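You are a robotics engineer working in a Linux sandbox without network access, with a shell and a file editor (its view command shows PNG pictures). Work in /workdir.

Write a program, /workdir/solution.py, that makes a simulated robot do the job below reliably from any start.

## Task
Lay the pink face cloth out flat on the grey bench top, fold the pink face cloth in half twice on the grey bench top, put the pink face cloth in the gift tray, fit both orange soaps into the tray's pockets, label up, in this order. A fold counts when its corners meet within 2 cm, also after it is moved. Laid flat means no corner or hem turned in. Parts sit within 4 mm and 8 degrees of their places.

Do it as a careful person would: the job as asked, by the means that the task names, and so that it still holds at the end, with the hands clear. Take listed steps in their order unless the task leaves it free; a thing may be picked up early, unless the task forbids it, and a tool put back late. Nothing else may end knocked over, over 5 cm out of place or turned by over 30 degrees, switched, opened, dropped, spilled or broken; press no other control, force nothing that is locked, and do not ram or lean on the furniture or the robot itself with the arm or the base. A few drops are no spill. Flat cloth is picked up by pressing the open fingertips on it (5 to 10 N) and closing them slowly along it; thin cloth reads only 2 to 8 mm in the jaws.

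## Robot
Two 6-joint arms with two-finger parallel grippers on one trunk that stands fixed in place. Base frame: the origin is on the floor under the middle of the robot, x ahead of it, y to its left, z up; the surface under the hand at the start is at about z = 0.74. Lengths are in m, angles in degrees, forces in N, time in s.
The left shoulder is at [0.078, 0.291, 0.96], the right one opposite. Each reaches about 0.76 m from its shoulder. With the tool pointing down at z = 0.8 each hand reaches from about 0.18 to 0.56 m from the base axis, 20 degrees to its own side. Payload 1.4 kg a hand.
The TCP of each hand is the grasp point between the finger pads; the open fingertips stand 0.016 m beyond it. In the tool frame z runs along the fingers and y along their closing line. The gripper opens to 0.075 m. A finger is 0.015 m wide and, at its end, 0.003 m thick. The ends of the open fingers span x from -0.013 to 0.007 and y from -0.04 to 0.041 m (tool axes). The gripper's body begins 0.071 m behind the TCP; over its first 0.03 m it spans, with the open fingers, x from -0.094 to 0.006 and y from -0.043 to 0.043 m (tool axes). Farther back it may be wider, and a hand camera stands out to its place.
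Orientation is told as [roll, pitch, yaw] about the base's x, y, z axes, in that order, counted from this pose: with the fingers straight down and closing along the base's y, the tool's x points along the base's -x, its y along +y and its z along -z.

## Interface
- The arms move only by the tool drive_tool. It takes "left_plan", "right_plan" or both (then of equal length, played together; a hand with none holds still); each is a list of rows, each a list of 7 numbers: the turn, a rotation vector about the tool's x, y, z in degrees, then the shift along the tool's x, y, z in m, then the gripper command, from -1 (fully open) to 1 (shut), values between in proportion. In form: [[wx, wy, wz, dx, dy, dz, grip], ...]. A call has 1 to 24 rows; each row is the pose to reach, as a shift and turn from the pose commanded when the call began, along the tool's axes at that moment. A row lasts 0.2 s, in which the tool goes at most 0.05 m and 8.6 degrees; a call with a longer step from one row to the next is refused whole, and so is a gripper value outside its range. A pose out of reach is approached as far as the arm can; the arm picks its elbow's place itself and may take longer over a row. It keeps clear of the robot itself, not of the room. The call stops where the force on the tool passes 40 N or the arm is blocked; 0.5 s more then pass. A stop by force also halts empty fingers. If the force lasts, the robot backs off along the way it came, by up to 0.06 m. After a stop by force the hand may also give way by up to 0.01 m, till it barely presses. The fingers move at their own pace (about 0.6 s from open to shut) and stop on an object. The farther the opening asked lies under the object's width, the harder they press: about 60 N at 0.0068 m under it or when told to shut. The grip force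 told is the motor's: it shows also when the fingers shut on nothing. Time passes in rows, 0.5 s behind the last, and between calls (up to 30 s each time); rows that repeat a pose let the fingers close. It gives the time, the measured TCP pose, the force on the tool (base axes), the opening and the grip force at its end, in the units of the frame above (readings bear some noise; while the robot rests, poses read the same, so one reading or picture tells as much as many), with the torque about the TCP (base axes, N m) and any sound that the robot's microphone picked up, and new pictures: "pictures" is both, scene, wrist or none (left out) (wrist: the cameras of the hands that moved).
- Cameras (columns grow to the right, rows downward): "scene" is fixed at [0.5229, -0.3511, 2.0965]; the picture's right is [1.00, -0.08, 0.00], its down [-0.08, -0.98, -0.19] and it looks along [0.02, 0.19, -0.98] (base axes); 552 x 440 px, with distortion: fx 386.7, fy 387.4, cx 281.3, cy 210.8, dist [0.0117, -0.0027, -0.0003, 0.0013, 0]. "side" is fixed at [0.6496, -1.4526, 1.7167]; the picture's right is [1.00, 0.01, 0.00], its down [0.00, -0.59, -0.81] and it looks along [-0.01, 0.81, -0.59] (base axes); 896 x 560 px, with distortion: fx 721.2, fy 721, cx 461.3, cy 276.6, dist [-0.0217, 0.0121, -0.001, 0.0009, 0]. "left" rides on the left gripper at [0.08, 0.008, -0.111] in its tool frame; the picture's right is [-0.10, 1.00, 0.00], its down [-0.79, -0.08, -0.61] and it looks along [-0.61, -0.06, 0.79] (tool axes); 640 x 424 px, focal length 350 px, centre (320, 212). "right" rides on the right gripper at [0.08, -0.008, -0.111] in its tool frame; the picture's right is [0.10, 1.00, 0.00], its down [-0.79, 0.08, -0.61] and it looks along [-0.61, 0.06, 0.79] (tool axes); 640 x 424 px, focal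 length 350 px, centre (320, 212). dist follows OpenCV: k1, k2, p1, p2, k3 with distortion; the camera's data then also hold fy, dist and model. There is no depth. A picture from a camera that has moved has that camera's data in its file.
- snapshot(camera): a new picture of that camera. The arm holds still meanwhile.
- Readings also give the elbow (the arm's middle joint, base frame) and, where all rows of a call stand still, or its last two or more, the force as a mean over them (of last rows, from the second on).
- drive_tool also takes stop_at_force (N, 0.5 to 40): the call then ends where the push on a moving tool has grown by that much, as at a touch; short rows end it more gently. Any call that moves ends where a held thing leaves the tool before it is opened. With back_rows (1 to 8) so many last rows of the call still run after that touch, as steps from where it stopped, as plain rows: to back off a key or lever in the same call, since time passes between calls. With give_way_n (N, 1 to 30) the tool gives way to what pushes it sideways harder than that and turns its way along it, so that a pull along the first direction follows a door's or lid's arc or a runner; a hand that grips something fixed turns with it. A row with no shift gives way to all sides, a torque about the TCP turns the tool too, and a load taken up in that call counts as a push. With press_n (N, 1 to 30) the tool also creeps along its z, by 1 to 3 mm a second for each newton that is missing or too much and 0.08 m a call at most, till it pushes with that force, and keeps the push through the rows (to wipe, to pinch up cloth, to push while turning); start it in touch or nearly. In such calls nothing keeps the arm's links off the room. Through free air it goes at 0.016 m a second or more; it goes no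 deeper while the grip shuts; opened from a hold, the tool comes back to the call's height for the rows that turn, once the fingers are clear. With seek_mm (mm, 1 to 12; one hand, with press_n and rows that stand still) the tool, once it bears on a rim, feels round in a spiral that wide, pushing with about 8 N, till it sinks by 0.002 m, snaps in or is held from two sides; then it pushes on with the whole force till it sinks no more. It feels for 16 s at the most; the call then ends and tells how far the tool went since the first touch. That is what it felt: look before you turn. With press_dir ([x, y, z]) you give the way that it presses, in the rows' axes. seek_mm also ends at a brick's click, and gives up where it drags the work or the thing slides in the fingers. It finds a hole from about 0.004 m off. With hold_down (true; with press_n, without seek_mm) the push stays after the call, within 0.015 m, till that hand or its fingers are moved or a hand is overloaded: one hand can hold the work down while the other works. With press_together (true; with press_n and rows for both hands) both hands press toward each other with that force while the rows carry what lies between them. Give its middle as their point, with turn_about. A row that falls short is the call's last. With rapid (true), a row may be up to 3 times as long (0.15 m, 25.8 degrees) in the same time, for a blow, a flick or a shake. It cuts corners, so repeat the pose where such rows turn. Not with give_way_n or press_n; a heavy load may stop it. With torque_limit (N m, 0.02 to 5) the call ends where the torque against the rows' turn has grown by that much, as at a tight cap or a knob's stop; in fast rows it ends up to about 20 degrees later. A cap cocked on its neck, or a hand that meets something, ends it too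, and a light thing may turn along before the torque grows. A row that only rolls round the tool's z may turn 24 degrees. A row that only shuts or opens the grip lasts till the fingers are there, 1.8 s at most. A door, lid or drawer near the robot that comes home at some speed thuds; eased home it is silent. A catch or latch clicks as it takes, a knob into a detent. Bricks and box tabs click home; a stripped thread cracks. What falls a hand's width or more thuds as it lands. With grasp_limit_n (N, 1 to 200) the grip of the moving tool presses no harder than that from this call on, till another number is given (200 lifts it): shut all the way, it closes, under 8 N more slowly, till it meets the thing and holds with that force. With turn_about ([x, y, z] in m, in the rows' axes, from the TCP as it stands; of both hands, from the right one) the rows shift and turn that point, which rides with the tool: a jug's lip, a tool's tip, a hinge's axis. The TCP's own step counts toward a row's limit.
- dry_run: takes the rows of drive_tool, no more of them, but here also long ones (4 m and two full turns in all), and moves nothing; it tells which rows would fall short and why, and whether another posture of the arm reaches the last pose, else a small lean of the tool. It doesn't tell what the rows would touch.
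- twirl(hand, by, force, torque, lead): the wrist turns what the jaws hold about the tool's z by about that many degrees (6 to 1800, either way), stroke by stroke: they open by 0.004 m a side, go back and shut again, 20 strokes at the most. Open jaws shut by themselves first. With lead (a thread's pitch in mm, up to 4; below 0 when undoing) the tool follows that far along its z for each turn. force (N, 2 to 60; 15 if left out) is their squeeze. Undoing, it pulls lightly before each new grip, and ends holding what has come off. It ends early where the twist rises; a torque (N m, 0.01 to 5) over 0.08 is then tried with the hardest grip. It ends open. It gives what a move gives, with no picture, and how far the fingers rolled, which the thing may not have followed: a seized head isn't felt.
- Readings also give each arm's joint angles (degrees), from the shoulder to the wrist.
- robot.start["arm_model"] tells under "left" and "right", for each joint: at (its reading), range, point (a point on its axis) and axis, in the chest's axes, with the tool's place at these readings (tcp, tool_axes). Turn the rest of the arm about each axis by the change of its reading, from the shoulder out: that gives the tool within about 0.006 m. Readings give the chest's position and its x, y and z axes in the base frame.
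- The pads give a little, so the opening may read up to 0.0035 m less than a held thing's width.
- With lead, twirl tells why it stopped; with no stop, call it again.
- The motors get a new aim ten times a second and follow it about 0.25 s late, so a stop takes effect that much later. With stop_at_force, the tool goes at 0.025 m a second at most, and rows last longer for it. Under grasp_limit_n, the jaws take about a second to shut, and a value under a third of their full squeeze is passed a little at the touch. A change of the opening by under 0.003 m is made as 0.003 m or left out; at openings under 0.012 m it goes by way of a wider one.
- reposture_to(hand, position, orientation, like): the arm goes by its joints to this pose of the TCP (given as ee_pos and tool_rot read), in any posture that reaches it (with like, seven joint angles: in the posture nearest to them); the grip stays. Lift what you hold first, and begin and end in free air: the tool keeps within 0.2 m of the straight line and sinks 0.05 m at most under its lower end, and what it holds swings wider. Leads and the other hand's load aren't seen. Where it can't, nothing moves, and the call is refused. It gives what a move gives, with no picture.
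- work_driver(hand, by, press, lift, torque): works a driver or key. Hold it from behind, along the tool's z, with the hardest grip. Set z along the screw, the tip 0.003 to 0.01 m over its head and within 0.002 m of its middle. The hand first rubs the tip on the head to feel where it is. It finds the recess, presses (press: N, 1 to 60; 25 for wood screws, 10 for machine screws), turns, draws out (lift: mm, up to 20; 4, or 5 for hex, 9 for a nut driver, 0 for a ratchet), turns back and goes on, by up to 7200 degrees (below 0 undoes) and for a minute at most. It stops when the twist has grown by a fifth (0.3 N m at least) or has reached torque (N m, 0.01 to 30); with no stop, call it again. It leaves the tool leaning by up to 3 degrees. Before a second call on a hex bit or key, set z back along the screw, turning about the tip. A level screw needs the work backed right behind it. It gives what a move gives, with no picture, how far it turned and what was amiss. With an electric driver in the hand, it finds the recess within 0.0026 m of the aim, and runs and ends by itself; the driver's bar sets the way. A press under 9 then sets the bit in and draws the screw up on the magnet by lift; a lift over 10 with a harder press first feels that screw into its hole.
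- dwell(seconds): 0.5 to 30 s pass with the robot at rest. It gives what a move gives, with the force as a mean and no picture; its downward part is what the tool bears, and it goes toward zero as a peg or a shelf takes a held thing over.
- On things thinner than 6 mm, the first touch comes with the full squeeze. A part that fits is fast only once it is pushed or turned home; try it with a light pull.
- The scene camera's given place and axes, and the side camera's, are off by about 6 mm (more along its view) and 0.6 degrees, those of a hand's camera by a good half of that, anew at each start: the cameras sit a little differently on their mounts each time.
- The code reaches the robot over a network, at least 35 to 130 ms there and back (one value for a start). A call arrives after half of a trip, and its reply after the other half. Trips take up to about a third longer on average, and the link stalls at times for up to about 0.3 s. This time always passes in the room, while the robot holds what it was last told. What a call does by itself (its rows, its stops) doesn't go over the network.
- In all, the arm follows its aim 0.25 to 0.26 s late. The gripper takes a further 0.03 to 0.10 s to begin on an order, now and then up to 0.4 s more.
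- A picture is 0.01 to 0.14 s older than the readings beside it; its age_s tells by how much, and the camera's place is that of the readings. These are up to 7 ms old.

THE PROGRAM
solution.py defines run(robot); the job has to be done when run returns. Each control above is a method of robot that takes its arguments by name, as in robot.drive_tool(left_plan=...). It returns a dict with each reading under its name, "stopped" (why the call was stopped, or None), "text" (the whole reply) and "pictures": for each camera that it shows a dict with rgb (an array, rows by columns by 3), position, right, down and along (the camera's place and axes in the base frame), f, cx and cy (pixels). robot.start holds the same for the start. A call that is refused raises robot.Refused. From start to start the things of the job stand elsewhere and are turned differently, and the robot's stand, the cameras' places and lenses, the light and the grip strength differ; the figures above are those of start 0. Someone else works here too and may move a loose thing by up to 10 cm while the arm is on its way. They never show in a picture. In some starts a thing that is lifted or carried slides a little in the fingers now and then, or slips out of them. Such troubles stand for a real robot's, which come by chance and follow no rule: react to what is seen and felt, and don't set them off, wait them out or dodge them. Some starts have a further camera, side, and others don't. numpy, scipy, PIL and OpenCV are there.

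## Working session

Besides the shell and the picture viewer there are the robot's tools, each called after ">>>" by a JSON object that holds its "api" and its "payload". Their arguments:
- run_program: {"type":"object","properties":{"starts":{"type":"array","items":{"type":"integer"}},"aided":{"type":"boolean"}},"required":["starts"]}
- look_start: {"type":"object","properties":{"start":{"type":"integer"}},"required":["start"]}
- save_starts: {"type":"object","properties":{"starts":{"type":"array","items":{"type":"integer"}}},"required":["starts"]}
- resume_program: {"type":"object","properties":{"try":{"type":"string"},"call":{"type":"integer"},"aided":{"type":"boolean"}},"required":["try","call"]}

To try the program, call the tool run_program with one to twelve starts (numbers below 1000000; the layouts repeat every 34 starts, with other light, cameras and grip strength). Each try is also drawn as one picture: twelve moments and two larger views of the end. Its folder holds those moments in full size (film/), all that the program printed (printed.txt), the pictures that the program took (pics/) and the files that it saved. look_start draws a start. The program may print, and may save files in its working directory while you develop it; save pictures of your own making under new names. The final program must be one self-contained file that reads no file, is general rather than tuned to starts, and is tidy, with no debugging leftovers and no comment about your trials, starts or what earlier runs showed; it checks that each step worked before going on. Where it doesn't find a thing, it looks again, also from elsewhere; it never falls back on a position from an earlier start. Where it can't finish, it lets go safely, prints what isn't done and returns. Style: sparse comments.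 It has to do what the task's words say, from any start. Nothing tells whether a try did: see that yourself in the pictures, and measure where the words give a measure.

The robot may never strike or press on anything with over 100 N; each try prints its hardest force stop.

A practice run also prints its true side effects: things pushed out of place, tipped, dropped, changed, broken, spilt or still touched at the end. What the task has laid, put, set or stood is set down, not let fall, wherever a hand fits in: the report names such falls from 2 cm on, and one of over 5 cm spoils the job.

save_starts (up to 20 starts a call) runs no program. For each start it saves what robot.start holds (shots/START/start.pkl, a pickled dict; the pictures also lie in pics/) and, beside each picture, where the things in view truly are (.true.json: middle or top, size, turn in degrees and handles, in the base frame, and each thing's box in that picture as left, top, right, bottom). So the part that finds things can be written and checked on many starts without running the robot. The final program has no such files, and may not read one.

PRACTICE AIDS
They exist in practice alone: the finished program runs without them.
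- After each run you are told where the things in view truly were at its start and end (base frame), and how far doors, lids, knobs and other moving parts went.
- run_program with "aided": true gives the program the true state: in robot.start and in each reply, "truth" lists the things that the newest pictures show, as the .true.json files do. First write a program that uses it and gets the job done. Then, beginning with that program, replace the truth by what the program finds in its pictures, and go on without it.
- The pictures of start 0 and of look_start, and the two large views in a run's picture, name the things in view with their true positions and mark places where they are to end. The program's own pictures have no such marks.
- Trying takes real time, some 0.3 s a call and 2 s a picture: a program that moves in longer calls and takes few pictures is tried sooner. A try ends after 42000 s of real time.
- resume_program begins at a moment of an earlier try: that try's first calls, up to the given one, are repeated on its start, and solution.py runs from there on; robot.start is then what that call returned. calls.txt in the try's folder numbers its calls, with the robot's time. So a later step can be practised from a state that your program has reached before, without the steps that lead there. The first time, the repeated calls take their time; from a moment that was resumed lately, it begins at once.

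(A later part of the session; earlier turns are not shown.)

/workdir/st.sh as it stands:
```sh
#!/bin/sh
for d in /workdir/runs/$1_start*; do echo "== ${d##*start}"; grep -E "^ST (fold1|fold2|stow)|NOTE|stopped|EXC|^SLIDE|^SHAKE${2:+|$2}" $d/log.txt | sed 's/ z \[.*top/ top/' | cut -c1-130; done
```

>>> {"api": "run_program", "payload": {"starts": [205,206,207,213,214,125,128,131,137,138,139,140], "aided": true}}

```text
start 205: the program ran to its end; ended at 255 s after 192 calls; force stops 0; side effects: none; picture: runs/050_start205/film.png
truly, at the start (base frame, m): pink face cloth middle [0.524, 0.221, 0.757], its own corners [[0.512, 0.242, 0.743], [0.402, 0.179, 0.75], [0.48, 0.116, 0.748], [0.617, 0.178, 0.743]], 40% lying open; grey bench top top [0.545, -0.18, 0.74], turned -90.0 degrees; gift tray top [0.403, -0.285, 0.745], turned -84.0 degrees; wooden gift tray middle [0.406, -0.315, 0.756], turned -84.0 degrees; lemongrass guest soap middle [0.24, -0.281, 0.754], turned -90.0 degrees; lemongrass guest soap middle [0.24, -0.359, 0.754], turned -90.0 degrees; white soap tray middle [0.24, -0.32, 0.744], turned -90.0 degrees
truly, at the end (base frame, m): pink face cloth middle [0.401, -0.28, 0.761], its own corners [[0.463, -0.332, 0.765], [0.457, -0.347, 0.763], [0.462, -0.346, 0.754], [0.453, -0.344, 0.748]], 25% lying open; grey bench top top [0.545, -0.18, 0.74], turned -90.0 degrees; gift tray top [0.403, -0.285, 0.745], turned -84.0 degrees; wooden gift tray middle [0.406, -0.315, 0.756], turned -84.0 degrees; lemongrass guest soap middle [0.24, -0.281, 0.754], turned -90.0 degrees; lemongrass guest soap middle [0.24, -0.359, 0.754], turned -90.0 degrees; white soap tray middle [0.24, -0.32, 0.744], turned -90.0 degrees

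start 206: the program ran to its end; ended at 243 s after 192 calls; force stops 0; side effects: none; picture: runs/050_start206/film.png
truly, at the start (base frame, m): pink face cloth middle [0.692, 0.328, 0.758], its own corners [[0.685, 0.354, 0.743], [0.561, 0.329, 0.745], [0.607, 0.318, 0.764], [0.762, 0.249, 0.743]], 36% lying open; grey bench top top [0.595, -0.13, 0.74], turned -90.0 degrees; gift tray top [0.57, -0.204, 0.745], turned 169.0 degrees; wooden gift tray middle [0.54, -0.198, 0.756], turned 169.0 degrees; lemongrass guest soap middle [0.282, -0.236, 0.754], turned -97.0 degrees; lemongrass guest soap middle [0.273, -0.313, 0.754], turned -97.0 degrees; white soap tray middle [0.277, -0.274, 0.744], turned -97.0 degrees
truly, at the end (base frame, m): pink face cloth middle [0.568, -0.202, 0.762], its own corners [[0.595, -0.285, 0.774], [0.593, -0.288, 0.767], [0.593, -0.284, 0.748], [0.587, -0.274, 0.748]], 25% lying open; grey bench top top [0.595, -0.13, 0.74], turned -90.0 degrees; gift tray top [0.57, -0.204, 0.745], turned 169.0 degrees; wooden gift tray middle [0.54, -0.198, 0.756], turned 169.0 degrees; lemongrass guest soap middle [0.282, -0.236, 0.754], turned -97.0 degrees; lemongrass guest soap middle [0.273, -0.313, 0.754], turned -97.0 degrees; white soap tray middle [0.277, -0.274, 0.744], turned -97.0 degrees

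start 207: the program ran to its end; ended at 468 s after 332 calls; force stops 0; side effects: none; picture: runs/050_start207/film.png
truly, at the start (base frame, m): pink face cloth middle [0.609, 0.209, 0.757], its own corners [[0.583, 0.229, 0.743], [0.484, 0.196, 0.745], [0.522, 0.184, 0.76], [0.68, 0.132, 0.744]], 36% lying open; grey bench top top [0.545, -0.18, 0.74], turned -90.0 degrees; gift tray top [0.497, -0.19, 0.745], turned -136.0 degrees; wooden gift tray middle [0.475, -0.211, 0.756], turned -136.0 degrees; lemongrass guest soap middle [0.235, -0.256, 0.754], turned -84.0 degrees; lemongrass guest soap middle [0.244, -0.333, 0.754], turned -84.0 degrees; white soap tray middle [0.24, -0.295, 0.744], turned -84.0 degrees
truly, at the end (base frame, m): pink face cloth middle [0.339, 0.193, 0.756], its own corners [[0.267, 0.148, 0.76], [0.259, 0.147, 0.755], [0.261, 0.147, 0.743], [0.289, 0.14, 0.743]], 26% lying open; grey bench top top [0.545, -0.18, 0.74], turned -90.0 degrees; gift tray top [0.497, -0.19, 0.745], turned -136.0 degrees; wooden gift tray middle [0.475, -0.211, 0.756], turned -136.0 degrees; lemongrass guest soap middle [0.235, -0.256, 0.754], turned -84.0 degrees; lemongrass guest soap middle [0.244, -0.333, 0.754], turned -84.0 degrees; white soap tray middle [0.24, -0.295, 0.744], turned -84.0 degrees

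start 213: the program ran to its end; ended at 315 s after 237 calls; force stops 0; side effects: none; picture: runs/050_start213/film.png
truly, at the start (base frame, m): pink face cloth middle [0.584, 0.406, 0.758], its own corners [[0.58, 0.432, 0.743], [0.454, 0.407, 0.745], [0.494, 0.385, 0.762], [0.651, 0.328, 0.743]], 37% lying open; grey bench top top [0.595, -0.03, 0.74], turned -90.0 degrees; gift tray top [0.553, -0.059, 0.745], turned -146.0 degrees; wooden gift tray middle [0.527, -0.076, 0.756], turned -146.0 degrees; lemongrass guest soap middle [0.293, -0.106, 0.754], turned -103.0 degrees; lemongrass guest soap middle [0.276, -0.182, 0.754], turned -103.0 degrees; white soap tray middle [0.285, -0.144, 0.744], turned -103.0 degrees
truly, at the end (base frame, m): pink face cloth middle [0.549, -0.054, 0.761], its own corners [[0.627, -0.084, 0.772], [0.634, -0.082, 0.763], [0.619, -0.093, 0.748], [0.627, -0.073, 0.748]], 26% lying open; grey bench top top [0.595, -0.03, 0.74], turned -90.0 degrees; gift tray top [0.553, -0.059, 0.745], turned -146.0 degrees; wooden gift tray middle [0.527, -0.076, 0.756], turned -146.0 degrees; lemongrass guest soap middle [0.293, -0.106, 0.754], turned -103.0 degrees; lemongrass guest soap middle [0.276, -0.182, 0.754], turned -103.0 degrees; white soap tray middle [0.285, -0.144, 0.744], turned -103.0 degrees

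start 214: the program ran to its end; ended at 227 s after 173 calls; force stops 0; side effects: none; picture: runs/050_start214/film.png
truly, at the start (base frame, m): pink face cloth middle [0.613, 0.449, 0.758], its own corners [[0.604, 0.473, 0.743], [0.485, 0.457, 0.745], [0.521, 0.416, 0.761], [0.678, 0.367, 0.743]], 39% lying open; grey bench top top [0.595, -0.03, 0.74], turned -90.0 degrees; gift tray top [0.557, -0.184, 0.745], turned -140.0 degrees; wooden gift tray middle [0.534, -0.204, 0.756], turned -140.0 degrees; lemongrass guest soap middle [0.284, -0.128, 0.754], turned -98.0 degrees; lemongrass guest soap middle [0.274, -0.206, 0.754], turned -98.0 degrees; white soap tray middle [0.279, -0.167, 0.744], turned -98.0 degrees
truly, at the end (base frame, m): pink face cloth middle [0.568, -0.173, 0.761], its own corners [[0.56, -0.254, 0.765], [0.543, -0.255, 0.77], [0.536, -0.252, 0.748], [0.552, -0.25, 0.748]], 26% lying open; grey bench top top [0.595, -0.03, 0.74], turned -90.0 degrees; gift tray top [0.557, -0.184, 0.745], turned -140.0 degrees; wooden gift tray middle [0.534, -0.204, 0.756], turned -140.0 degrees; lemongrass guest soap middle [0.284, -0.128, 0.754], turned -98.0 degrees; lemongrass guest soap middle [0.274, -0.206, 0.754], turned -98.0 degrees; white soap tray middle [0.279, -0.167, 0.744], turned -98.0 degrees

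start 125: the program ran to its end; ended at 255 s after 189 calls; force stops 0; side effects: none; picture: runs/050_start125/film.png
truly, at the start (base frame, m): pink face cloth middle [0.656, 0.208, 0.756], its own corners [[0.648, 0.233, 0.743], [0.528, 0.194, 0.746], [0.586, 0.108, 0.744], [0.743, 0.146, 0.743]], 42% lying open; grey bench top top [0.595, -0.23, 0.74], turned -90.0 degrees; gift tray top [0.546, -0.365, 0.745], turned -137.0 degrees; wooden gift tray middle [0.523, -0.386, 0.756], turned -137.0 degrees; lemongrass guest soap middle [0.285, -0.326, 0.754], turned -90.0 degrees; lemongrass guest soap middle [0.285, -0.404, 0.754], turned -90.0 degrees; white soap tray middle [0.285, -0.365, 0.744], turned -90.0 degrees
truly, at the end (base frame, m): pink face cloth middle [0.569, -0.359, 0.761], its own corners [[0.572, -0.443, 0.766], [0.548, -0.437, 0.777], [0.551, -0.441, 0.756], [0.558, -0.439, 0.748]], 26% lying open; grey bench top top [0.595, -0.23, 0.74], turned -90.0 degrees; gift tray top [0.546, -0.365, 0.745], turned -137.0 degrees; wooden gift tray middle [0.523, -0.386, 0.756], turned -137.0 degrees; lemongrass guest soap middle [0.285, -0.326, 0.754], turned -90.0 degrees; lemongrass guest soap middle [0.285, -0.404, 0.754], turned -90.0 degrees; white soap tray middle [0.285, -0.365, 0.744], turned -90.0 degrees

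start 128: the program ran to its end; ended at 471 s after 322 calls; force stops 0; side effects: none; picture: runs/050_start128/film.png
truly, at the start (base frame, m): pink face cloth middle [0.571, 0.231, 0.758], its own corners [[0.551, 0.254, 0.743], [0.446, 0.227, 0.745], [0.48, 0.222, 0.762], [0.642, 0.149, 0.743]], 35% lying open; grey bench top top [0.545, -0.18, 0.74], turned -90.0 degrees; gift tray top [0.415, -0.39, 0.745], turned 76.0 degrees; wooden gift tray middle [0.422, -0.36, 0.756], turned 76.0 degrees; lemongrass guest soap middle [0.237, -0.279, 0.754], turned -95.0 degrees; lemongrass guest soap middle [0.231, -0.356, 0.754], turned -95.0 degrees; white soap tray middle [0.234, -0.317, 0.744], turned -95.0 degrees
truly, at the end (base frame, m): pink face cloth middle [0.382, 0.084, 0.754], its own corners [[0.423, 0.107, 0.761], [0.427, 0.166, 0.743], [0.491, 0.126, 0.744], [0.456, 0.112, 0.761]], 32% lying open; grey bench top top [0.545, -0.18, 0.74], turned -90.0 degrees; gift tray top [0.415, -0.39, 0.745], turned 76.0 degrees; wooden gift tray middle [0.422, -0.36, 0.756], turned 76.0 degrees; lemongrass guest soap middle [0.237, -0.279, 0.754], turned -95.0 degrees; lemongrass guest soap middle [0.231, -0.356, 0.754], turned -95.0 degrees; white soap tray middle [0.234, -0.317, 0.744], turned -95.0 degrees

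start 131: the program ran to its end; ended at 207 s after 154 calls; force stops 0; side effects: none; picture: runs/050_start131/film.png
truly, at the start (base frame, m): pink face cloth middle [0.549, 0.19, 0.758], its own corners [[0.549, 0.216, 0.742], [0.422, 0.211, 0.745], [0.452, 0.161, 0.76], [0.607, 0.104, 0.743]], 39% lying open; grey bench top top [0.545, -0.23, 0.74], turned -90.0 degrees; gift tray top [0.42, -0.467, 0.745], turned 90.0 degrees; wooden gift tray middle [0.42, -0.436, 0.756], turned 90.0 degrees; lemongrass guest soap middle [0.249, -0.308, 0.754], turned -114.0 degrees; lemongrass guest soap middle [0.217, -0.379, 0.754], turned -114.0 degrees; white soap tray middle [0.233, -0.344, 0.744], turned -114.0 degrees
truly, at the end (base frame, m): pink face cloth middle [0.433, -0.481, 0.76], its own corners [[0.469, -0.549, 0.775], [0.466, -0.549, 0.765], [0.475, -0.558, 0.753], [0.485, -0.558, 0.748]], 28% lying open; grey bench top top [0.545, -0.23, 0.74], turned -90.0 degrees; gift tray top [0.42, -0.468, 0.745], turned 90.0 degrees; wooden gift tray middle [0.42, -0.437, 0.756], turned 90.0 degrees; lemongrass guest soap middle [0.249, -0.308, 0.754], turned -114.0 degrees; lemongrass guest soap middle [0.217, -0.379, 0.754], turned -114.0 degrees; white soap tray middle [0.233, -0.344, 0.744], turned -114.0 degrees

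start 137: the program ran to its end; ended at 194 s after 151 calls; force stops 0; side effects: none; picture: runs/050_start137/film.png
truly, at the start (base frame, m): pink face cloth middle [0.524, 0.221, 0.757], its own corners [[0.512, 0.242, 0.743], [0.402, 0.179, 0.75], [0.48, 0.116, 0.748], [0.617, 0.178, 0.743]], 40% lying open; grey bench top top [0.545, -0.18, 0.74], turned -90.0 degrees; gift tray top [0.403, -0.285, 0.745], turned -84.0 degrees; wooden gift tray middle [0.406, -0.315, 0.756], turned -84.0 degrees; lemongrass guest soap middle [0.24, -0.281, 0.754], turned -90.0 degrees; lemongrass guest soap middle [0.24, -0.359, 0.754], turned -90.0 degrees; white soap tray middle [0.24, -0.32, 0.744], turned -90.0 degrees
truly, at the end (base frame, m): pink face cloth middle [0.403, -0.282, 0.762], its own corners [[0.464, -0.331, 0.774], [0.46, -0.347, 0.771], [0.469, -0.34, 0.754], [0.461, -0.336, 0.748]], 25% lying open; grey bench top top [0.545, -0.18, 0.74], turned -90.0 degrees; gift tray top [0.403, -0.285, 0.745], turned -84.0 degrees; wooden gift tray middle [0.406, -0.315, 0.756], turned -84.0 degrees; lemongrass guest soap middle [0.24, -0.281, 0.754], turned -90.0 degrees; lemongrass guest soap middle [0.24, -0.359, 0.754], turned -90.0 degrees; white soap tray middle [0.24, -0.32, 0.744], turned -90.0 degrees

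start 138: the program ran to its end; ended at 206 s after 155 calls; force stops 0; side effects: none; picture: runs/050_start138/film.png
truly, at the start (base frame, m): pink face cloth middle [0.692, 0.328, 0.758], its own corners [[0.685, 0.354, 0.743], [0.561, 0.329, 0.745], [0.607, 0.318, 0.764], [0.762, 0.249, 0.743]], 36% lying open; grey bench top top [0.595, -0.13, 0.74], turned -90.0 degrees; gift tray top [0.57, -0.204, 0.745], turned 169.0 degrees; wooden gift tray middle [0.54, -0.198, 0.756], turned 169.0 degrees; lemongrass guest soap middle [0.282, -0.236, 0.754], turned -97.0 degrees; lemongrass guest soap middle [0.273, -0.313, 0.754], turned -97.0 degrees; white soap tray middle [0.277, -0.274, 0.744], turned -97.0 degrees
truly, at the end (base frame, m): pink face cloth middle [0.565, -0.206, 0.761], its own corners [[0.605, -0.281, 0.765], [0.592, -0.291, 0.762], [0.595, -0.282, 0.755], [0.594, -0.286, 0.749]], 26% lying open; grey bench top top [0.595, -0.13, 0.74], turned -90.0 degrees; gift tray top [0.57, -0.204, 0.745], turned 169.0 degrees; wooden gift tray middle [0.54, -0.198, 0.756], turned 169.0 degrees; lemongrass guest soap middle [0.282, -0.236, 0.754], turned -97.0 degrees; lemongrass guest soap middle [0.273, -0.313, 0.754], turned -97.0 degrees; white soap tray middle [0.277, -0.274, 0.744], turned -97.0 degrees

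start 139: the program ran to its end; ended at 279 s after 212 calls; force stops 0; side effects: none; picture: runs/050_start139/film.png
truly, at the start (base frame, m): pink face cloth middle [0.609, 0.209, 0.757], its own corners [[0.583, 0.229, 0.743], [0.484, 0.196, 0.745], [0.522, 0.184, 0.76], [0.68, 0.132, 0.744]], 36% lying open; grey bench top top [0.545, -0.18, 0.74], turned -90.0 degrees; gift tray top [0.497, -0.19, 0.745], turned -136.0 degrees; wooden gift tray middle [0.475, -0.211, 0.756], turned -136.0 degrees; lemongrass guest soap middle [0.235, -0.256, 0.754], turned -84.0 degrees; lemongrass guest soap middle [0.244, -0.333, 0.754], turned -84.0 degrees; white soap tray middle [0.24, -0.295, 0.744], turned -84.0 degrees
truly, at the end (base frame, m): pink face cloth middle [0.5, -0.188, 0.762], its own corners [[0.49, -0.271, 0.767], [0.48, -0.276, 0.759], [0.483, -0.259, 0.749], [0.494, -0.247, 0.748]], 25% lying open; grey bench top top [0.545, -0.18, 0.74], turned -90.0 degrees; gift tray top [0.497, -0.19, 0.745], turned -136.0 degrees; wooden gift tray middle [0.475, -0.211, 0.756], turned -136.0 degrees; lemongrass guest soap middle [0.235, -0.256, 0.754], turned -84.0 degrees; lemongrass guest soap middle [0.244, -0.333, 0.754], turned -84.0 degrees; white soap tray middle [0.24, -0.295, 0.744], turned -84.0 degrees

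start 140: the program ran to its end; ended at 202 s after 156 calls; force stops 0; side effects: none; picture: runs/050_start140/film.png
truly, at the start (base frame, m): pink face cloth middle [0.625, 0.208, 0.755], its own corners [[0.624, 0.242, 0.742], [0.502, 0.247, 0.746], [0.527, 0.112, 0.743], [0.686, 0.118, 0.743]], 48% lying open; grey bench top top [0.545, -0.18, 0.74], turned -90.0 degrees; gift tray top [0.438, -0.208, 0.745], turned -79.0 degrees; wooden gift tray middle [0.444, -0.238, 0.756], turned -79.0 degrees; lemongrass guest soap middle [0.237, -0.267, 0.754], turned -87.0 degrees; lemongrass guest soap middle [0.241, -0.345, 0.754], turned -87.0 degrees; white soap tray middle [0.239, -0.306, 0.744], turned -87.0 degrees
truly, at the end (base frame, m): pink face cloth middle [0.432, -0.202, 0.762], its own corners [[0.491, -0.259, 0.776], [0.49, -0.262, 0.762], [0.491, -0.258, 0.753], [0.496, -0.249, 0.748]], 25% lying open; grey bench top top [0.545, -0.18, 0.74], turned -90.0 degrees; gift tray top [0.438, -0.208, 0.745], turned -79.0 degrees; wooden gift tray middle [0.444, -0.238, 0.756], turned -79.0 degrees; lemongrass guest soap middle [0.237, -0.267, 0.754], turned -87.0 degrees; lemongrass guest soap middle [0.241, -0.345, 0.754], turned -87.0 degrees; white soap tray middle [0.239, -0.306, 0.744], turned -87.0 degrees
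```

```bash
cd /workdir; ./st.sh 050 | cut -c1-100
```

```text
== 125
NOTE level right 7.4 7.4
ST fold1 B-A[-3, -5] C-D[-22, -9] top 22 t=140
NOTE thin 0.0056
ST fold2 B-A[-3, 4] C-D[-2, 19] top 20 t=168
ST fold2 B[-3, 2] C[-1, 9] D[13, -9] max=23 top 42 t=209
ST stow B[-6, 4] C[-5, 9] D[7, -13] max=25 top 50 t=255
== 128
  | ['stopped in row 5 (left hand): the held thing left the tool; the commanded pose is now the meas
NOTE doubled
ST fold1 B-A[-9, -8] C-D[-3, -10] top 18 t=272
ST fold2 B[-8, 6] C[-8, 9] D[5, 6] max=13 top 40 t=311
ST stow B[-8, 5] C[0, 1] D[15, -8] max=26 top 61 t=353
SHAKE right [ 0.398 -0.366] True
  | EXC ion.py", line 1957, in run
== 131
ST fold1 B-A[-13, -10] C-D[-5, -16] top 25 t=122
ST fold2 B[-12, 13] C[-7, 20] D[-5, 21] max=21 top 45 t=162
ST stow B[0, 10] C[9, 19] D[9, 16] max=21 top 44 t=207
== 137
ST fold1 B-A[0, -10] C-D[4, -14] top 26 t=115
ST fold2 B[-10, 0] C[-11, 4] D[2, 2] max=13 top 43 t=153
ST stow B[-4, -8] C[-11, 2] D[5, -3] max=16 top 44 t=194
== 138
ST fold1 B-A[-9, -12] C-D[-13, -7] top 25 t=123
ST fold2 B[-11, 6] C[-10, 4] D[0, -4] max=15 top 41 t=163
ST stow B[4, 0] C[-5, 1] D[7, -10] max=16 top 48 t=206
== 139
  | ['stopped in row 6 (left hand): the held thing left the tool; the commanded pose is now the meas
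ST fold1 B-A[-8, -9] C-D[6, -12] top 23 t=193
ST fold2 B[-9, 4] C[-12, -8] D[-2, -2] max=15 top 43 t=233
NOTE again
ST stow B[-16, -2] C[-30, -12] D[-19, -15] max=32 top 45 t=279
== 140
ST fold1 B-A[-8, -14] C-D[1, -12] top 24 t=118
ST fold2 B[-13, 9] C[-13, 8] D[-4, 8] max=16 top 44 t=160
ST stow B[-8, 6] C[-12, 8] D[-9, 7] max=14 top 46 t=201
== 205
ST fold1 B-A[-2, -11] C-D[5, -14] top 24 t=175
ST fold2 B[-10, 2] C[-11, 2] D[3, 4] max=14 top 43 t=211
NOTE again
ST stow B[-3, -9] C[-3, -4] D[11, -11] max=16 top 44 t=255
== 206
ST fold1 B-A[-8, -14] C-D[7, -18] top 22 t=134
NOTE thin 0.0057
ST fold2 B-A[-14, 7] C-D[-17, -9] top 22 t=159
ST fold2 B[-14, 4] C[-9, 6] D[-2, 7] max=15 top 41 t=200
ST stow B[-8, -8] C[-12, -9] D[-9, -10] max=15 top 45 t=243
== 207
NOTE level right 13.8 13.8
  | ['stopped in row 4 (left hand): the held thing left the tool; the commanded pose is now the meas
NOTE level right -10.7 3.1
NOTE again
ST fold1 B-A[-6, -7] C-D[1, -10] top 22 t=326
ST fold2 B[-8, 5] C[-8, 9] D[6, 12] max=16 top 45 t=364
ST stow B[-22, 5] C[-24, 0] D[-10, -1] max=24 top 56 t=405
SHAKE right [ 0.477 -0.222] True
  | ['stopped in row 7 (left hand): the held thing left the tool; the commanded pose is now the meas
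  | EXC ion.py", line 1957, in run
== 213
  | ['stopped in row 3 (left hand): the held thing left the tool; the commanded pose is now the meas
  | ['stopped in row 6 (right hand): the held thing left the tool; the commanded pose is now the mea
NOTE doubled
NOTE again
NOTE again
ST fold1 B-A[-13, -17] C-D[-3, -18] top 25 t=213
NOTE thin 0.0057
ST fold2 B-A[-18, 12] C-D[-21, -14] top 25 t=234
ST fold2 B[-17, 12] C[-8, -5] D[-5, 9] max=21 top 42 t=271
ST stow B[-12, 18] C[-11, -1] D[-9, 6] max=22 top 47 t=315
== 214
ST fold1 B-A[-7, -13] C-D[1, -10] top 24 t=146
ST fold2 B[-10, 7] C[-7, 3] D[4, -1] max=16 top 43 t=184
ST stow B[-14, 9] C[-10, 2] D[4, -8] max=24 top 49 t=227
```

```bash
cd /workdir; ls; cat st.sh; wc -l src/*.py; ls runs | grep ^050
```

```text
__pycache__
al.py
an.py
an2.py
an3.py
an4.py
an5.py
an6.py
an7.py
an8.py
an9.py
bt.py
cd.py
cr.py
cs.py
e1.py
e2.py
e3.py
e4.py
e5.py
e6.py
ex.py
ex2.py
f1.py
f1v.py
f2.py
f3.py
fake.py
fm.py
geo.py
h2.py
jv.py
keys.py
kin.py
ld.py
lib0.py
lib1.py
log.txt
lv.py
lv2.py
mc.py
mk.sh
mm.py
mont.py
ov.py
pics
pk.py
pv.py
r1.py
r10.py
r11.py
r12.py
r13.py
r14.py
r15.py
r16.py
r17.py
r18.py
r19.py
r2.py
r3.py
r4.py
r5.py
r6.py
r7.py
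r8.py
r9.py
runs
seg.sh
shots
shots.json
sm.sh
sm2.sh
solution.py
src
st.sh
start0
strip.py
sv.py
t1.py
t10.py
t11.py
t12.py
t2.py
t3.py
t4.py
t5.py
t6.py
t7.py
t8.py
t9.py
t_scene.py
t_tips.py
tl.py
tr.sh
v
vv.py
vw.py
vw2.py
wv.py
#!/bin/sh
for d in /workdir/runs/$1_start*; do echo "== ${d##*start}"; grep -E "^ST (fold1|fold2|stow)|NOTE|stopped|EXC|^SLIDE|^SHAKE${2:+|$2}" $d/log.txt | sed 's/ z \[.*top/ top/' | cut -c1-130; done
   204 src/a_base.py
   268 src/b_vision.py
   256 src/c_rig.py
   197 src/d_things.py
   715 src/e_cloth.py
   200 src/f_soap.py
    17 src/g_run.py
    21 src/x10.py
     6 src/x11.py
    38 src/x12.py
    30 src/x13.py
    16 src/x14.py
    34 src/x15.py
    30 src/x16.py
     7 src/x17.py
    14 src/x18.py
    35 src/x19.py
    50 src/x20.py
    33 src/x21.py
    39 src/x22.py
    55 src/x23.py
    22 src/x24.py
    54 src/x25.py
    67 src/x26.py
    56 src/x27.py
    20 src/x28.py
    20 src/x29.py
   105 src/x30.py
     7 src/x31.py
    10 src/x32.py
     8 src/x33.py
    21 src/x9.py
    94 src/z_dev.py
  2749 total
050_start125
050_start128
050_start131
050_start137
050_start138
050_start139
050_start140
050_start205
050_start206
050_start207
050_start213
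050_start214
```

```bash
cd /workdir; cat src/e_cloth.py | sed -n 1,420p
```

```text
# ---------------------------------------------------------------- the cloth

# The height of the cloth's silhouette by its layers; 3 stands for a heap.
EDGE = {1: 0.003, 2: 0.013, 3: 0.009, 4: 0.02}
BED_LEVEL = TRAY[2] + BED[2]


class Spot:
    """A pinch at `at`, steered by the outline's point `mark`.

    At an edge, one finger pins the cloth there while the other sweeps the edge `inward` against it;
    the hand leans as it closes, so that the sweeping finger stays `step` below the pinning one.
    """

    def __init__(self, at, mark, R, inward=None, step=0.0, trim=0.0):
        self.at, self.mark, self.R, self.inward, self.step, self.trim = at, mark, R, inward, step, trim

    def pads(self, pose, width):
        """The ends of the pinning and of the sweeping finger."""
        p, R = pose
        half = width / 2 * R[:, 1] * np.sign(R[:2, 1] @ self.inward)
        return tips(p, R) + half, tips(p, R) - half

    def stop(self, width, height, rock=0.0):
        """The fingertips' middle at an opening, with the lower one at a height, and the orientation."""
        if self.inward is None:
            return self.at, height, width, self.R
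        lean = self.trim + math.asin(min((self.step + rock) / max(width, 0.016), 0.64))
        R = turn_of(-lean * np.r_[left_of(self.inward), 0]) @ self.R
        back = width / 2 * R[:2, 1] * np.sign(R[:2, 1] @ self.inward)
        return self.at - back, height + width / 2 * abs(R[2, 1]), width, R


def pair_of_grasps(places, options, room):
    """The cheapest orientations for both hands that keep them apart: (cost, orientations), or None."""
    left, right = (options[h][:50] for h in HANDS)
    for cost, *turns in sorted(((a[0] + b[0], a[1], b[1]) for a in left for b in right), key=lambda p: p[0]):
        if gap_between(*[(over(places[h], 0, R), R) for h, R in zip(HANDS, turns)]) > room:
            return cost, dict(zip(HANDS, turns))
    return None


def swing_of(point, centre, to):
    """How far the cloth turns, like a trailer, when it is dragged by a point, and how much it may buckle."""
    angle = wrap(bearing(centre - point) - bearing(point - to))
    left = math.atan(math.tan(math.radians(angle / 2)) * math.exp(-norm(to - point) / 0.25))
    return 2 * math.degrees(left) - angle, max(abs(angle) - 65, 0)


def landing(tray, turn, off):
    """Where a pinch, `off` the packet's middle, ends on the tray's bed, and the way to the packet's spine."""
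    trail = heading(bearing(tray[1][:, 0]) + turn)
    return points_of(tray, BED)[:2] + (off[0] + 0.002) * trail + (off[1] + 0.017) * left_of(trail), trail


class Cloth:
    def __init__(self, rig):
        self.rig = rig
        self.shift = {h: np.zeros(2) for h in HANDS}
        # How much too high each hand reads its height: roughly, and on top of that at the last exact pinch.
        self.lift, self.floor = dict.fromkeys(HANDS, 0.0), dict.fromkeys(HANDS, 0.0)
        self.sighted = set()
        self.tried, self.doubled = [], []
        self.tray = None
        self.near = np.array([0.31, 0.15])
        self.ahead = np.array([1.0, 0.0])
        self.spine = left_of(self.ahead)

    def place(self, x, y):
        """A point of the work area, counted from the middle of its near side."""
        return self.near + x * self.ahead + y * left_of(self.ahead)

    def look(self):
        """The cloth's outline, with the hands out of the way; also keeps the work area clear of the tray."""
        self.tray = self.rig.search(find_tray, 'the tray')
        outline = self.rig.search(find_cloth, 'the cloth')
        self.near[1] = np.clip(points_of(self.tray, CUBE * TRAY)[:, 1].max() + 0.2, 0.15, 0.26)
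        dev_outline(outline)  #DEV
        return outline

    def sight(self, hand, points, mark, radius=0.035, search=0.04, z=0.003):
        """Update where this hand finds what an outline shows; returns the change, or None."""
        change = match_outline(self.rig.hand_view(hand), points + self.shift[hand], mark + self.shift[hand],
                               radius, search if hand in self.sighted else 0.07, z + self.lift[hand])
        log('  sight', hand, None if change is None else (change * 1000).round(), (self.shift[hand] * 1000).round(), DBG.pop('match', ''))  #DEV
        if change is not None:
            self.shift[hand] = self.shift[hand] + change
            self.sighted.add(hand)
            for other in set(HANDS) - self.sighted:
                self.shift[other] = 0.7 * self.shift[hand]
        return change

    def paths(self, ways, turns=None):
        """Poses that take the fingertips through stops (xy, height, opening, orientation), the wrists leaning apart."""
        paths = {h: [] for h in ways}
        for stops in zip(*ways.values()):
            axis = np.r_[left_of(unit(stops[0][0] - stops[-1][0])), 0]
            for tilt in np.radians(np.arange(0, 25, 2)):
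                poses = [leaning(h, stop[0] + self.shift[h], stop[1] + self.lift[h],
                                 turn_of(SIGN[h] * tilt * axis) @ (stop[3] if len(stop) > 3 else turns[h]))
                         for h, stop in zip(ways, stops)]
                if len(poses) < 2 or gap_between(*poses) > 0.028:
                    break
            for hand, pose, stop in zip(ways, poses, stops):
                paths[hand].append((*pose, stop[2] if len(stop) > 2 else None))
        return paths

    def hover(self, shape, spots, width, layers, radius=0.035):
        """Bring the open fingers over the spots as the hands' own cameras see them."""
        rig, height = self.rig, 0.014 + 0.005 * layers

        def above(z):
            return self.paths({h: [s.stop(width, z)] for h, s in spots.items()})

        high = {h: path[0][:2] for h, path in above(height + 0.055).items()}
        if not rig.travel(high, width, then=above(height + 0.022), hold=1, pictures='wrist'):
            return False
        for look in range(3):
            changes = [self.sight(h, shape, s.mark, radius, z=EDGE[layers]) for h, s in spots.items()]
            if any(c is None for c in changes):
                self.shift, self.sighted = {h: np.zeros(2) for h in HANDS}, set()
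                return False
            if look and max(map(norm, changes)) < 0.008:
                break
            if not rig.move(above(height), step=0.012, hold=1, check=True):
                return False
            rig.settle(list(spots), 0.003, 2)
            rig.stay(list(spots), pictures='wrist')
        return True

    def gauge(self, hand, shape, spot, layers):
        """Note the point of the cloth on which the inner finger has come down; returns how far it is off."""
        p, R = self.rig.pose(hand)
        pad = spot.pads((p, R), self.rig.width(hand))[0]
        level = pad[2] + min(0.007 * R[2, 0], -0.013 * R[2, 0]) - BENCH - self.lift[hand]
        self.floor[hand] = level - 0.0015 * layers
        change = self.sight(hand, shape, spot.mark, 0.022, 0.02, level + EDGE[layers] - EDGE[1])
        if change is not None and layers > 1:
            # The finger's dent bends the edges ahead, so only the nearest one is trusted.
            self.shift[hand] = self.shift[hand] - change + (change @ spot.inward) * spot.inward
        off, spot.at = pad[:2] - self.shift[hand] - spot.at, pad[:2] - self.shift[hand]
        log(f'  gauge {hand[0]} in={off @ spot.inward * 1000:.1f} side={off @ left_of(spot.inward) * 1000:.1f} level={level * 1000:.1f}')  #DEV
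        return off

    def is_level(self, hands, width):
        """Learn at what height the fingertips meet the bench; True if that is about where they were meant to."""
        errors = {}
        for hand in hands:
            p, R = self.rig.pose(hand)
            errors[hand] = tips(p, R)[2] - width / 2 * abs(R[2, 1]) - BENCH - self.lift[hand] - 0.0025
            self.lift[hand] = np.clip(self.lift[hand] + errors[hand], -0.02, 0.025)
            log('  level' if abs(errors[hand]) < 0.007 else 'NOTE level', hand, round(1000 * errors[hand], 1), round(1000 * self.lift[hand], 1))  #DEV
        return max(map(abs, errors.values())) < 0.007

    def pinch(self, shape, spots, width, layers=1, exact=False, push=6.0, level=0.0):
        """Pinch the cloth at the spots; False if it is not there or not caught."""
        rig = self.rig

        def close(hands, widths, lift=0.0, rock=0.0, **options):
            paths = self.paths({h: [s.stop(w, level + lift + 0.001, rock) for w in widths] for h, s in spots.items()})
            return rig.move({h: paths[h] for h in hands}, **options)

        def touch(start, rock, **options):
            close(spots, [width], start, rock, step=0.008)
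            close(spots, [width], 0.0, rock, push=4.0, hold=2, **options)
            dev_show(rig, list(spots), 'touch')  #DEV

        def heights(finger):
            return {h: s.pads(rig.pose(h), width)[finger][2] for h, s in spots.items()}

        for tries in range(3):
            if not self.hover(shape, spots, width, layers):
                return False
            if layers == 3:
                break
            touch(0.003, 0.007 * exact)
            if tries == 2 or self.is_level(spots, width):
                break
            rig.rise(spots, 0.06)
        if exact:
            bench, clear = heights(1), 0.01 + 0.005 * layers
            for tries in range(3):
                shifts, wanted = dict(self.shift), {h: s.at for h, s in spots.items()}
                close(spots, [width], clear, -0.005, step=0.012)
                touch(0.003 * layers, -0.005, pictures='wrist')
                cloth = heights(0)
                offs = {h: self.gauge(h, shape, s, layers) for h, s in spots.items()}
                if tries == 2 or all(abs(offs[h] @ s.inward) < 0.005 and norm(offs[h]) < 0.01 for h, s in spots.items()):
                    break
                log('NOTE again')  #DEV
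                close(spots, [width], clear, -0.005, step=0.012)
                for hand, spot in spots.items():
                    spot.at, self.shift[hand] = wanted[hand], shifts[hand] - 0.8 * offs[hand]
            bias = 0.001 if layers < 4 else -0.003
            for hand, spot in spots.items():
                spot.trim = np.clip(cloth[hand] - bench[hand] - spot.step - bias, -0.005, 0.005) / width
                log(f'  LEVEL {hand[0]} layers={layers} bench={(bench[hand] - BENCH) * 1000:.1f} step={(cloth[hand] - bench[hand]) * 1000:.1f} trim={math.degrees(spot.trim):.1f}')  #DEV
        elif layers == 3 and not close(spots, [width], step=0.008):
            return False
        # Small changes of the opening get lost, so the last one is large.
        widths = [*np.linspace(width, 0.013, math.ceil((width - 0.013) / 0.0045) + 1), 0.0012 * exact]
        if not close(spots, widths, push=push, hold=3):
            close(spots, [0], push=push, hold=2)
        dev_show(rig, list(spots), 'pinch')  #DEV
        slack = [h for h in spots if rig.squeeze(h) < 5]
        if slack:
            close(slack, [0.008, 0], push=push, hold=3)
            dev_show(rig, slack, 'regrip')  #DEV
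        return all(rig.width(h) > 0.001 for h in spots)

    def carry(self, ways, turns=None, step=0.02, **options):
        """Take the fingertips through their stops; False if the cloth is lost on the way."""
        done = self.rig.move(self.paths(ways, turns), step=step, check=True, **options)
        dev_show(self.rig, list(ways), 'carry')  #DEV
        return done and all(self.rig.width(h) > 0.0008 for h in ways)

    def let_go(self):
        """Bring whatever is held down to the bench, open and lift off."""
        rig, width = self.rig, 0.045
        paths = {}
        for hand in HANDS:
            p, R = rig.arms[hand].goal
            if tips(p, R)[2] > BENCH + 0.045 and 0.0008 < rig.width(hand) < 0.025:
                paths[hand] = [(*leaning(hand, tips(p, R)[:2], 0.04, R), None)]
        if paths:
            rig.move(paths)
        poses = {h: rig.arms[h].goal for h in HANDS if rig.arms[h].width < 0.025}
        if poses:
            rig.move({h: [(p + f * width / 2 * abs(R[2, 1]) * UP, R, f * width) for f in (0.3, 0.65, 1)]
                      for h, (p, R) in poses.items()}, hold=1)
        rig.rise(HANDS, 0.1)

    def attempt(self, step, *details):
        """Make a step, let go whatever comes of it, and look again."""
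        if NOW[0] > VAR['cap']: raise TimeoutError  #DEV
        try:
            step(*details)
        except (Failed, self.rig.robot.Refused) as why:
            print(f'A step was cut short: {why}')
            log('NOTE cut short', why)  #DEV
        self.let_go()
        return self.look()

    # Spreading

    def staleness(self, xy):
        return sum(norm(xy - old) < 0.03 for old in self.tried[-10:] + 4 * self.doubled)

    def hems(self, outline):
        """Pairs of corners that may be the ends of one hem: (doubt, corner, next corner), the likeliest first."""
        corners = [c for c in outline.corners if sum(norm(c.xy - old) < 0.045 for old in self.doubled) < 2]
        found = []
        for i, a in enumerate(corners):
            for b in (corners[(i + k) % len(corners)] for k in (1, 2, 3)[:len(corners) - 1]):
                length = norm(b.xy - a.xy)
                doubt = (abs(length - CLOTH) + outline.bulge(a, b)
                         + 0.002 * (max(a.angle - 100, 0) + max(b.angle - 100, 0)))
                if doubt < 0.065 and length < CLOTH + 0.02:
                    found.append((1000 * doubt + 5 * (self.staleness(a.xy) + self.staleness(b.xy)), a, b))
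        return sorted(found, key=lambda f: f[0])

    def lay_stop(self, hand, x, z):
        return self.place(0.025 + x, SIGN[hand] * (CLOTH / 2 - 0.018)), z

    def hem_holds(self, a, b):
        """Ways for both hands to take a hem by its ends: (cost, spots, orientations at the end)."""
        inward = left_of(unit(b.xy - a.xy))
        for pair, by_edge in itertools.product(((a, b), (b, a)), (True, False)):
            ends, side = dict(zip(HANDS, pair)), unit(pair[0].xy - pair[1].xy)
            square = wrap(bearing(left_of(self.ahead)) - bearing(side))
            if abs(square) > 92:
                continue
            if by_edge:
                places = {h: c.xy - SIGN[h] * 0.018 * side + 0.012 * inward for h, c in ends.items()}
                options = {h: grasps(h, places[h] + self.shift[h], along(inward, 7), 20) for h in HANDS}
            else:
                places = {h: c.xy + 0.02 * c.inward for h, c in ends.items()}
                options = {h: grasps(h, places[h] + self.shift[h], across(c.inward), 40) for h, c in ends.items()}
            for hand in HANDS:
                xy, z = self.lay_stop(hand, 0, 0)
                finals = [tool(yaw_of(R) + square, 12) for _, R in options[hand]]
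                options[hand] = [o for o, R in zip(options[hand], finals)
                                 if abs(wrap(yaw_of(R) - bearing(xy - base_of(hand)[:2]))) < 106]
            found = pair_of_grasps(places, options, 0.025)
            if found:
                cost, turns = found
                spots = {h: Spot(places[h] + 0.016 * inward, c.xy, turns[h], inward) if by_edge
                         else Spot(places[h], c.xy, turns[h]) for h, c in ends.items()}
                cost = (0.2 * cost + 0.1 * abs(square) + 0.5 * max(abs(square) - 68, 0)
                        + (0 if by_edge else 15 + 20 * (pair[0] is b)))
                yield cost, spots, {h: tool(yaw_of(turns[h]) + square, 12) for h in HANDS}

    def hang_and_lay(self, outline, spots, turns):
        """Lift a hem till the cloth hangs free, then draw it down flat toward the robot."""
        log('LAY', 'corner' if spots['left'].inward is None else 'edge', *[s.mark.round(2) for s in spots.values()])  #DEV

        def ways(*stops):
            return {h: [self.lay_stop(h, share * x, z) for x, z in stops] for h in HANDS}

        share = 1.0
        while share > 0.75 and max(norm(way[0][0] + self.shift[h] - base_of(h)[:2])
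                                   for h, way in ways((0.34, 0)).items()) > 0.73:
            share -= 0.02

        self.tried += [s.mark for s in spots.values()]
        if not (self.pinch(outline.points, spots, 0.044)
                and self.carry({h: [(s.at, 0.04)] for h, s in spots.items()}, {h: s.R for h, s in spots.items()})):
            return
        # A thick hold may be a crease and not a corner: it is used only when met for the second time.
        doubled = [h for h in spots if self.rig.width(h) > 0.0056]
        if doubled and not self.doubled:
            log('NOTE doubled')  #DEV
            self.doubled = [spots[h].mark for h in doubled]
            return
        self.doubled = 2 * [self.place(0, SIGN[h] * CLOTH / 2) for h in doubled]
        if self.carry(ways((0.15, 0.2), (0.26, 0.31), (0.34, 0.295)), turns, 0.03, hold=3):
            self.carry(ways((0.34, 0.275), (0.34, 0.275), (0.25, 0.24), (0.16, 0.165), (0.095, 0.09), (0.06, 0.055),
                            (0.035, 0.032), (0.015, 0.017), (0, 0.008)), turns, 0.12, rapid=True)

    def drags_to_bring(self, outline, a, b):
        """Drags by either end of a hem, costed by how well it then lies for both hands."""
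        drags = []
        for corner, other, sign in ((a, b, 1), (b, a, -1)):
            for x in np.arange(0.0, 0.26, 0.03):
                for y in np.arange(-0.13, 0.2, 0.03):
                    to = self.place(x, y)
                    swing, buckle = swing_of(corner.xy, outline.centre, to)
                    if buckle < 20 and norm(to - corner.xy) > 0.05:
                        end = to + rz(math.radians(swing))[:2, :2] @ (other.xy - corner.xy)
                        cost = (norm(to - self.place(0.04, 0.13 * sign)) ** 2
                                + norm(end - self.place(0.04, -0.13 * sign)) ** 2
                                + 20 * min((end - self.near) @ self.ahead + 0.03, 0) ** 2)
                        drags.append((cost + 0.01 * self.staleness(corner.xy) + 0.001 * buckle, corner, to))
        return drags

    def drags_to_open(self, outline):
        """Long outward drags, by the corners that look most like the cloth's own."""
        drags = []
        for corner in outline.corners:
            for x, y, cost in ((-0.03, 0.12, 0), (-0.03, 0.04, 3), (0, -0.12, 15), (0.24, 0.17, 45), (0.2, -0.1, 55)):
                to = self.place(x, y)
                way = to - corner.xy
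                if norm(way) > 0.08:
                    cost += (2 * max(corner.angle - 100, 0) + 15 * self.staleness(corner.xy)
                             + 20 * unit(way) @ corner.inward + 250 * (corner.xy - outline.centre) @ self.ahead
                             + 200 * max(0.23 - norm(way), 0) + 1.5 * swing_of(corner.xy, outline.centre, to)[1])
                    drags.append((cost, corner, to))
        return drags

    def within_reach(self, drags):
        """For each corner its cheapest drag that a hand can make: (hand, spot, where to)."""
        options, done = {}, set()
        for _, corner, to in sorted(drags, key=lambda d: d[0]):
            at = corner.xy + 0.02 * corner.inward
            if corner not in options:
                options[corner] = [(*o, h) for h in HANDS
                                   for o in grasps(h, at + self.shift[h], across(corner.inward), 60)[:1]]
            usable = [o for o in options[corner] if norm(to - base_of(o[2])[:2]) < 0.62]
            if usable and corner not in done:
                done.add(corner)
                _, R, hand = min(usable, key=lambda o: o[0])
                yield hand, Spot(at, corner.xy, R), to

    def drag(self, outline, hand, spot, to):
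        self.tried.append(spot.mark)
        log('PULL', hand, spot.mark, to)  #DEV
        if self.pinch(outline.points, {hand: spot}, 0.044, 3):
            way, azimuth = to - spot.mark, bearing(to - base_of(hand)[:2])
            yaw = wrap(yaw_of(spot.R) - azimuth) + swing_of(spot.mark, outline.centre, to)[0]
            if self.carry({hand: [(spot.at + 0.15 * way, 0.04)]}, {hand: spot.R}, 0.03):
                self.doubled = []
                self.carry({hand: [(spot.at + 0.9 * way, 0.025), (spot.at + way, 0.007)]},
                           {hand: tool(azimuth + np.clip(yaw, -95, 95))}, 0.03)

    def shake_out(self, outline):
        """Lift the cloth by one point till it hangs free, and draw it down over the work area."""
        holds = []
        for corner, depth in itertools.product(outline.corners, (0.025, 0.045, 0.07)):
            at = corner.xy + depth * corner.inward
            inside, outside = -self.overhang(at), (abs(self.in_tray(at)) - TRAY[:2]).max()
            for hand in HANDS if max(inside, outside) > 0.033 else ():
                holds += [(cost + 600 * depth + 25 * self.staleness(corner.xy), hand, Spot(at, corner.xy, R), inside > 0)
                          for cost, R in grasps(hand, at + self.shift[hand], across(corner.inward), 60)[:1]]
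        if not holds:
            raise Failed('no hand can pinch the cloth')
        _, hand, spot, on_bed = min(holds, key=lambda h: h[0])
        log('SHAKE', hand, spot.at, on_bed)  #DEV
        self.tried.append(spot.mark)
        self.doubled = []
        base, near = base_of(hand)[:2], self.place(0, 0.05 * SIGN[hand] - 0.03)
        far = near + 0.22 * self.ahead
        far = base + min(norm(far - base), 0.62) * unit(far - base)
        turn = {hand: tool(bearing(far - base))}
        if (self.pinch(outline.points, {hand: spot}, 0.044, 3, level=BED_LEVEL * on_bed)
                and self.carry({hand: [(spot.at, 0.1)]}, {hand: spot.R})
                and self.carry({hand: [(spot.at, 0.33), (far, 0.4)]}, turn, 0.035, hold=4)):
            self.carry({hand: [(far, 0.3), ((far + near) / 2, 0.1), (near, 0.025), (near, 0.007)]}, turn, 0.035)

    def moves(self, outline):
        """The moves that may spread the cloth further, the best first."""
        hems = self.hems(outline) if outline.area > 0.56 * CLOTH ** 2 else []
        holds = [(doubt + cost, *hold) for doubt, *hem in hems[:4] for cost, *hold in self.hem_holds(*hem)]
        log('  holds', [round(h[0]) for h in holds], [round(h[0]) for h in hems])  #DEV
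        for cost, *hold in sorted(holds, key=lambda h: h[0])[:3]:
            if cost < hems[0][0] + 55:
                yield self.hang_and_lay, *hold
        for drags in [self.drags_to_bring(outline, *hem[1:]) for hem in hems[:1]] + [self.drags_to_open(outline)]:
            for drag in self.within_reach(drags):
                yield self.drag, *drag
        yield self.shake_out,

    def spread(self, outline, tangled):
        """Work on the cloth till it lies flat where both hands can fold it."""
        stuck, best, idle = 0, 0.0, 6 * tangled
        for _ in range(40):
            if outline.is_flat() and self.near_corners(outline):
                return outline
            if outline.area > best + 0.002:
                best, idle = outline.area, idle * (not best)
```

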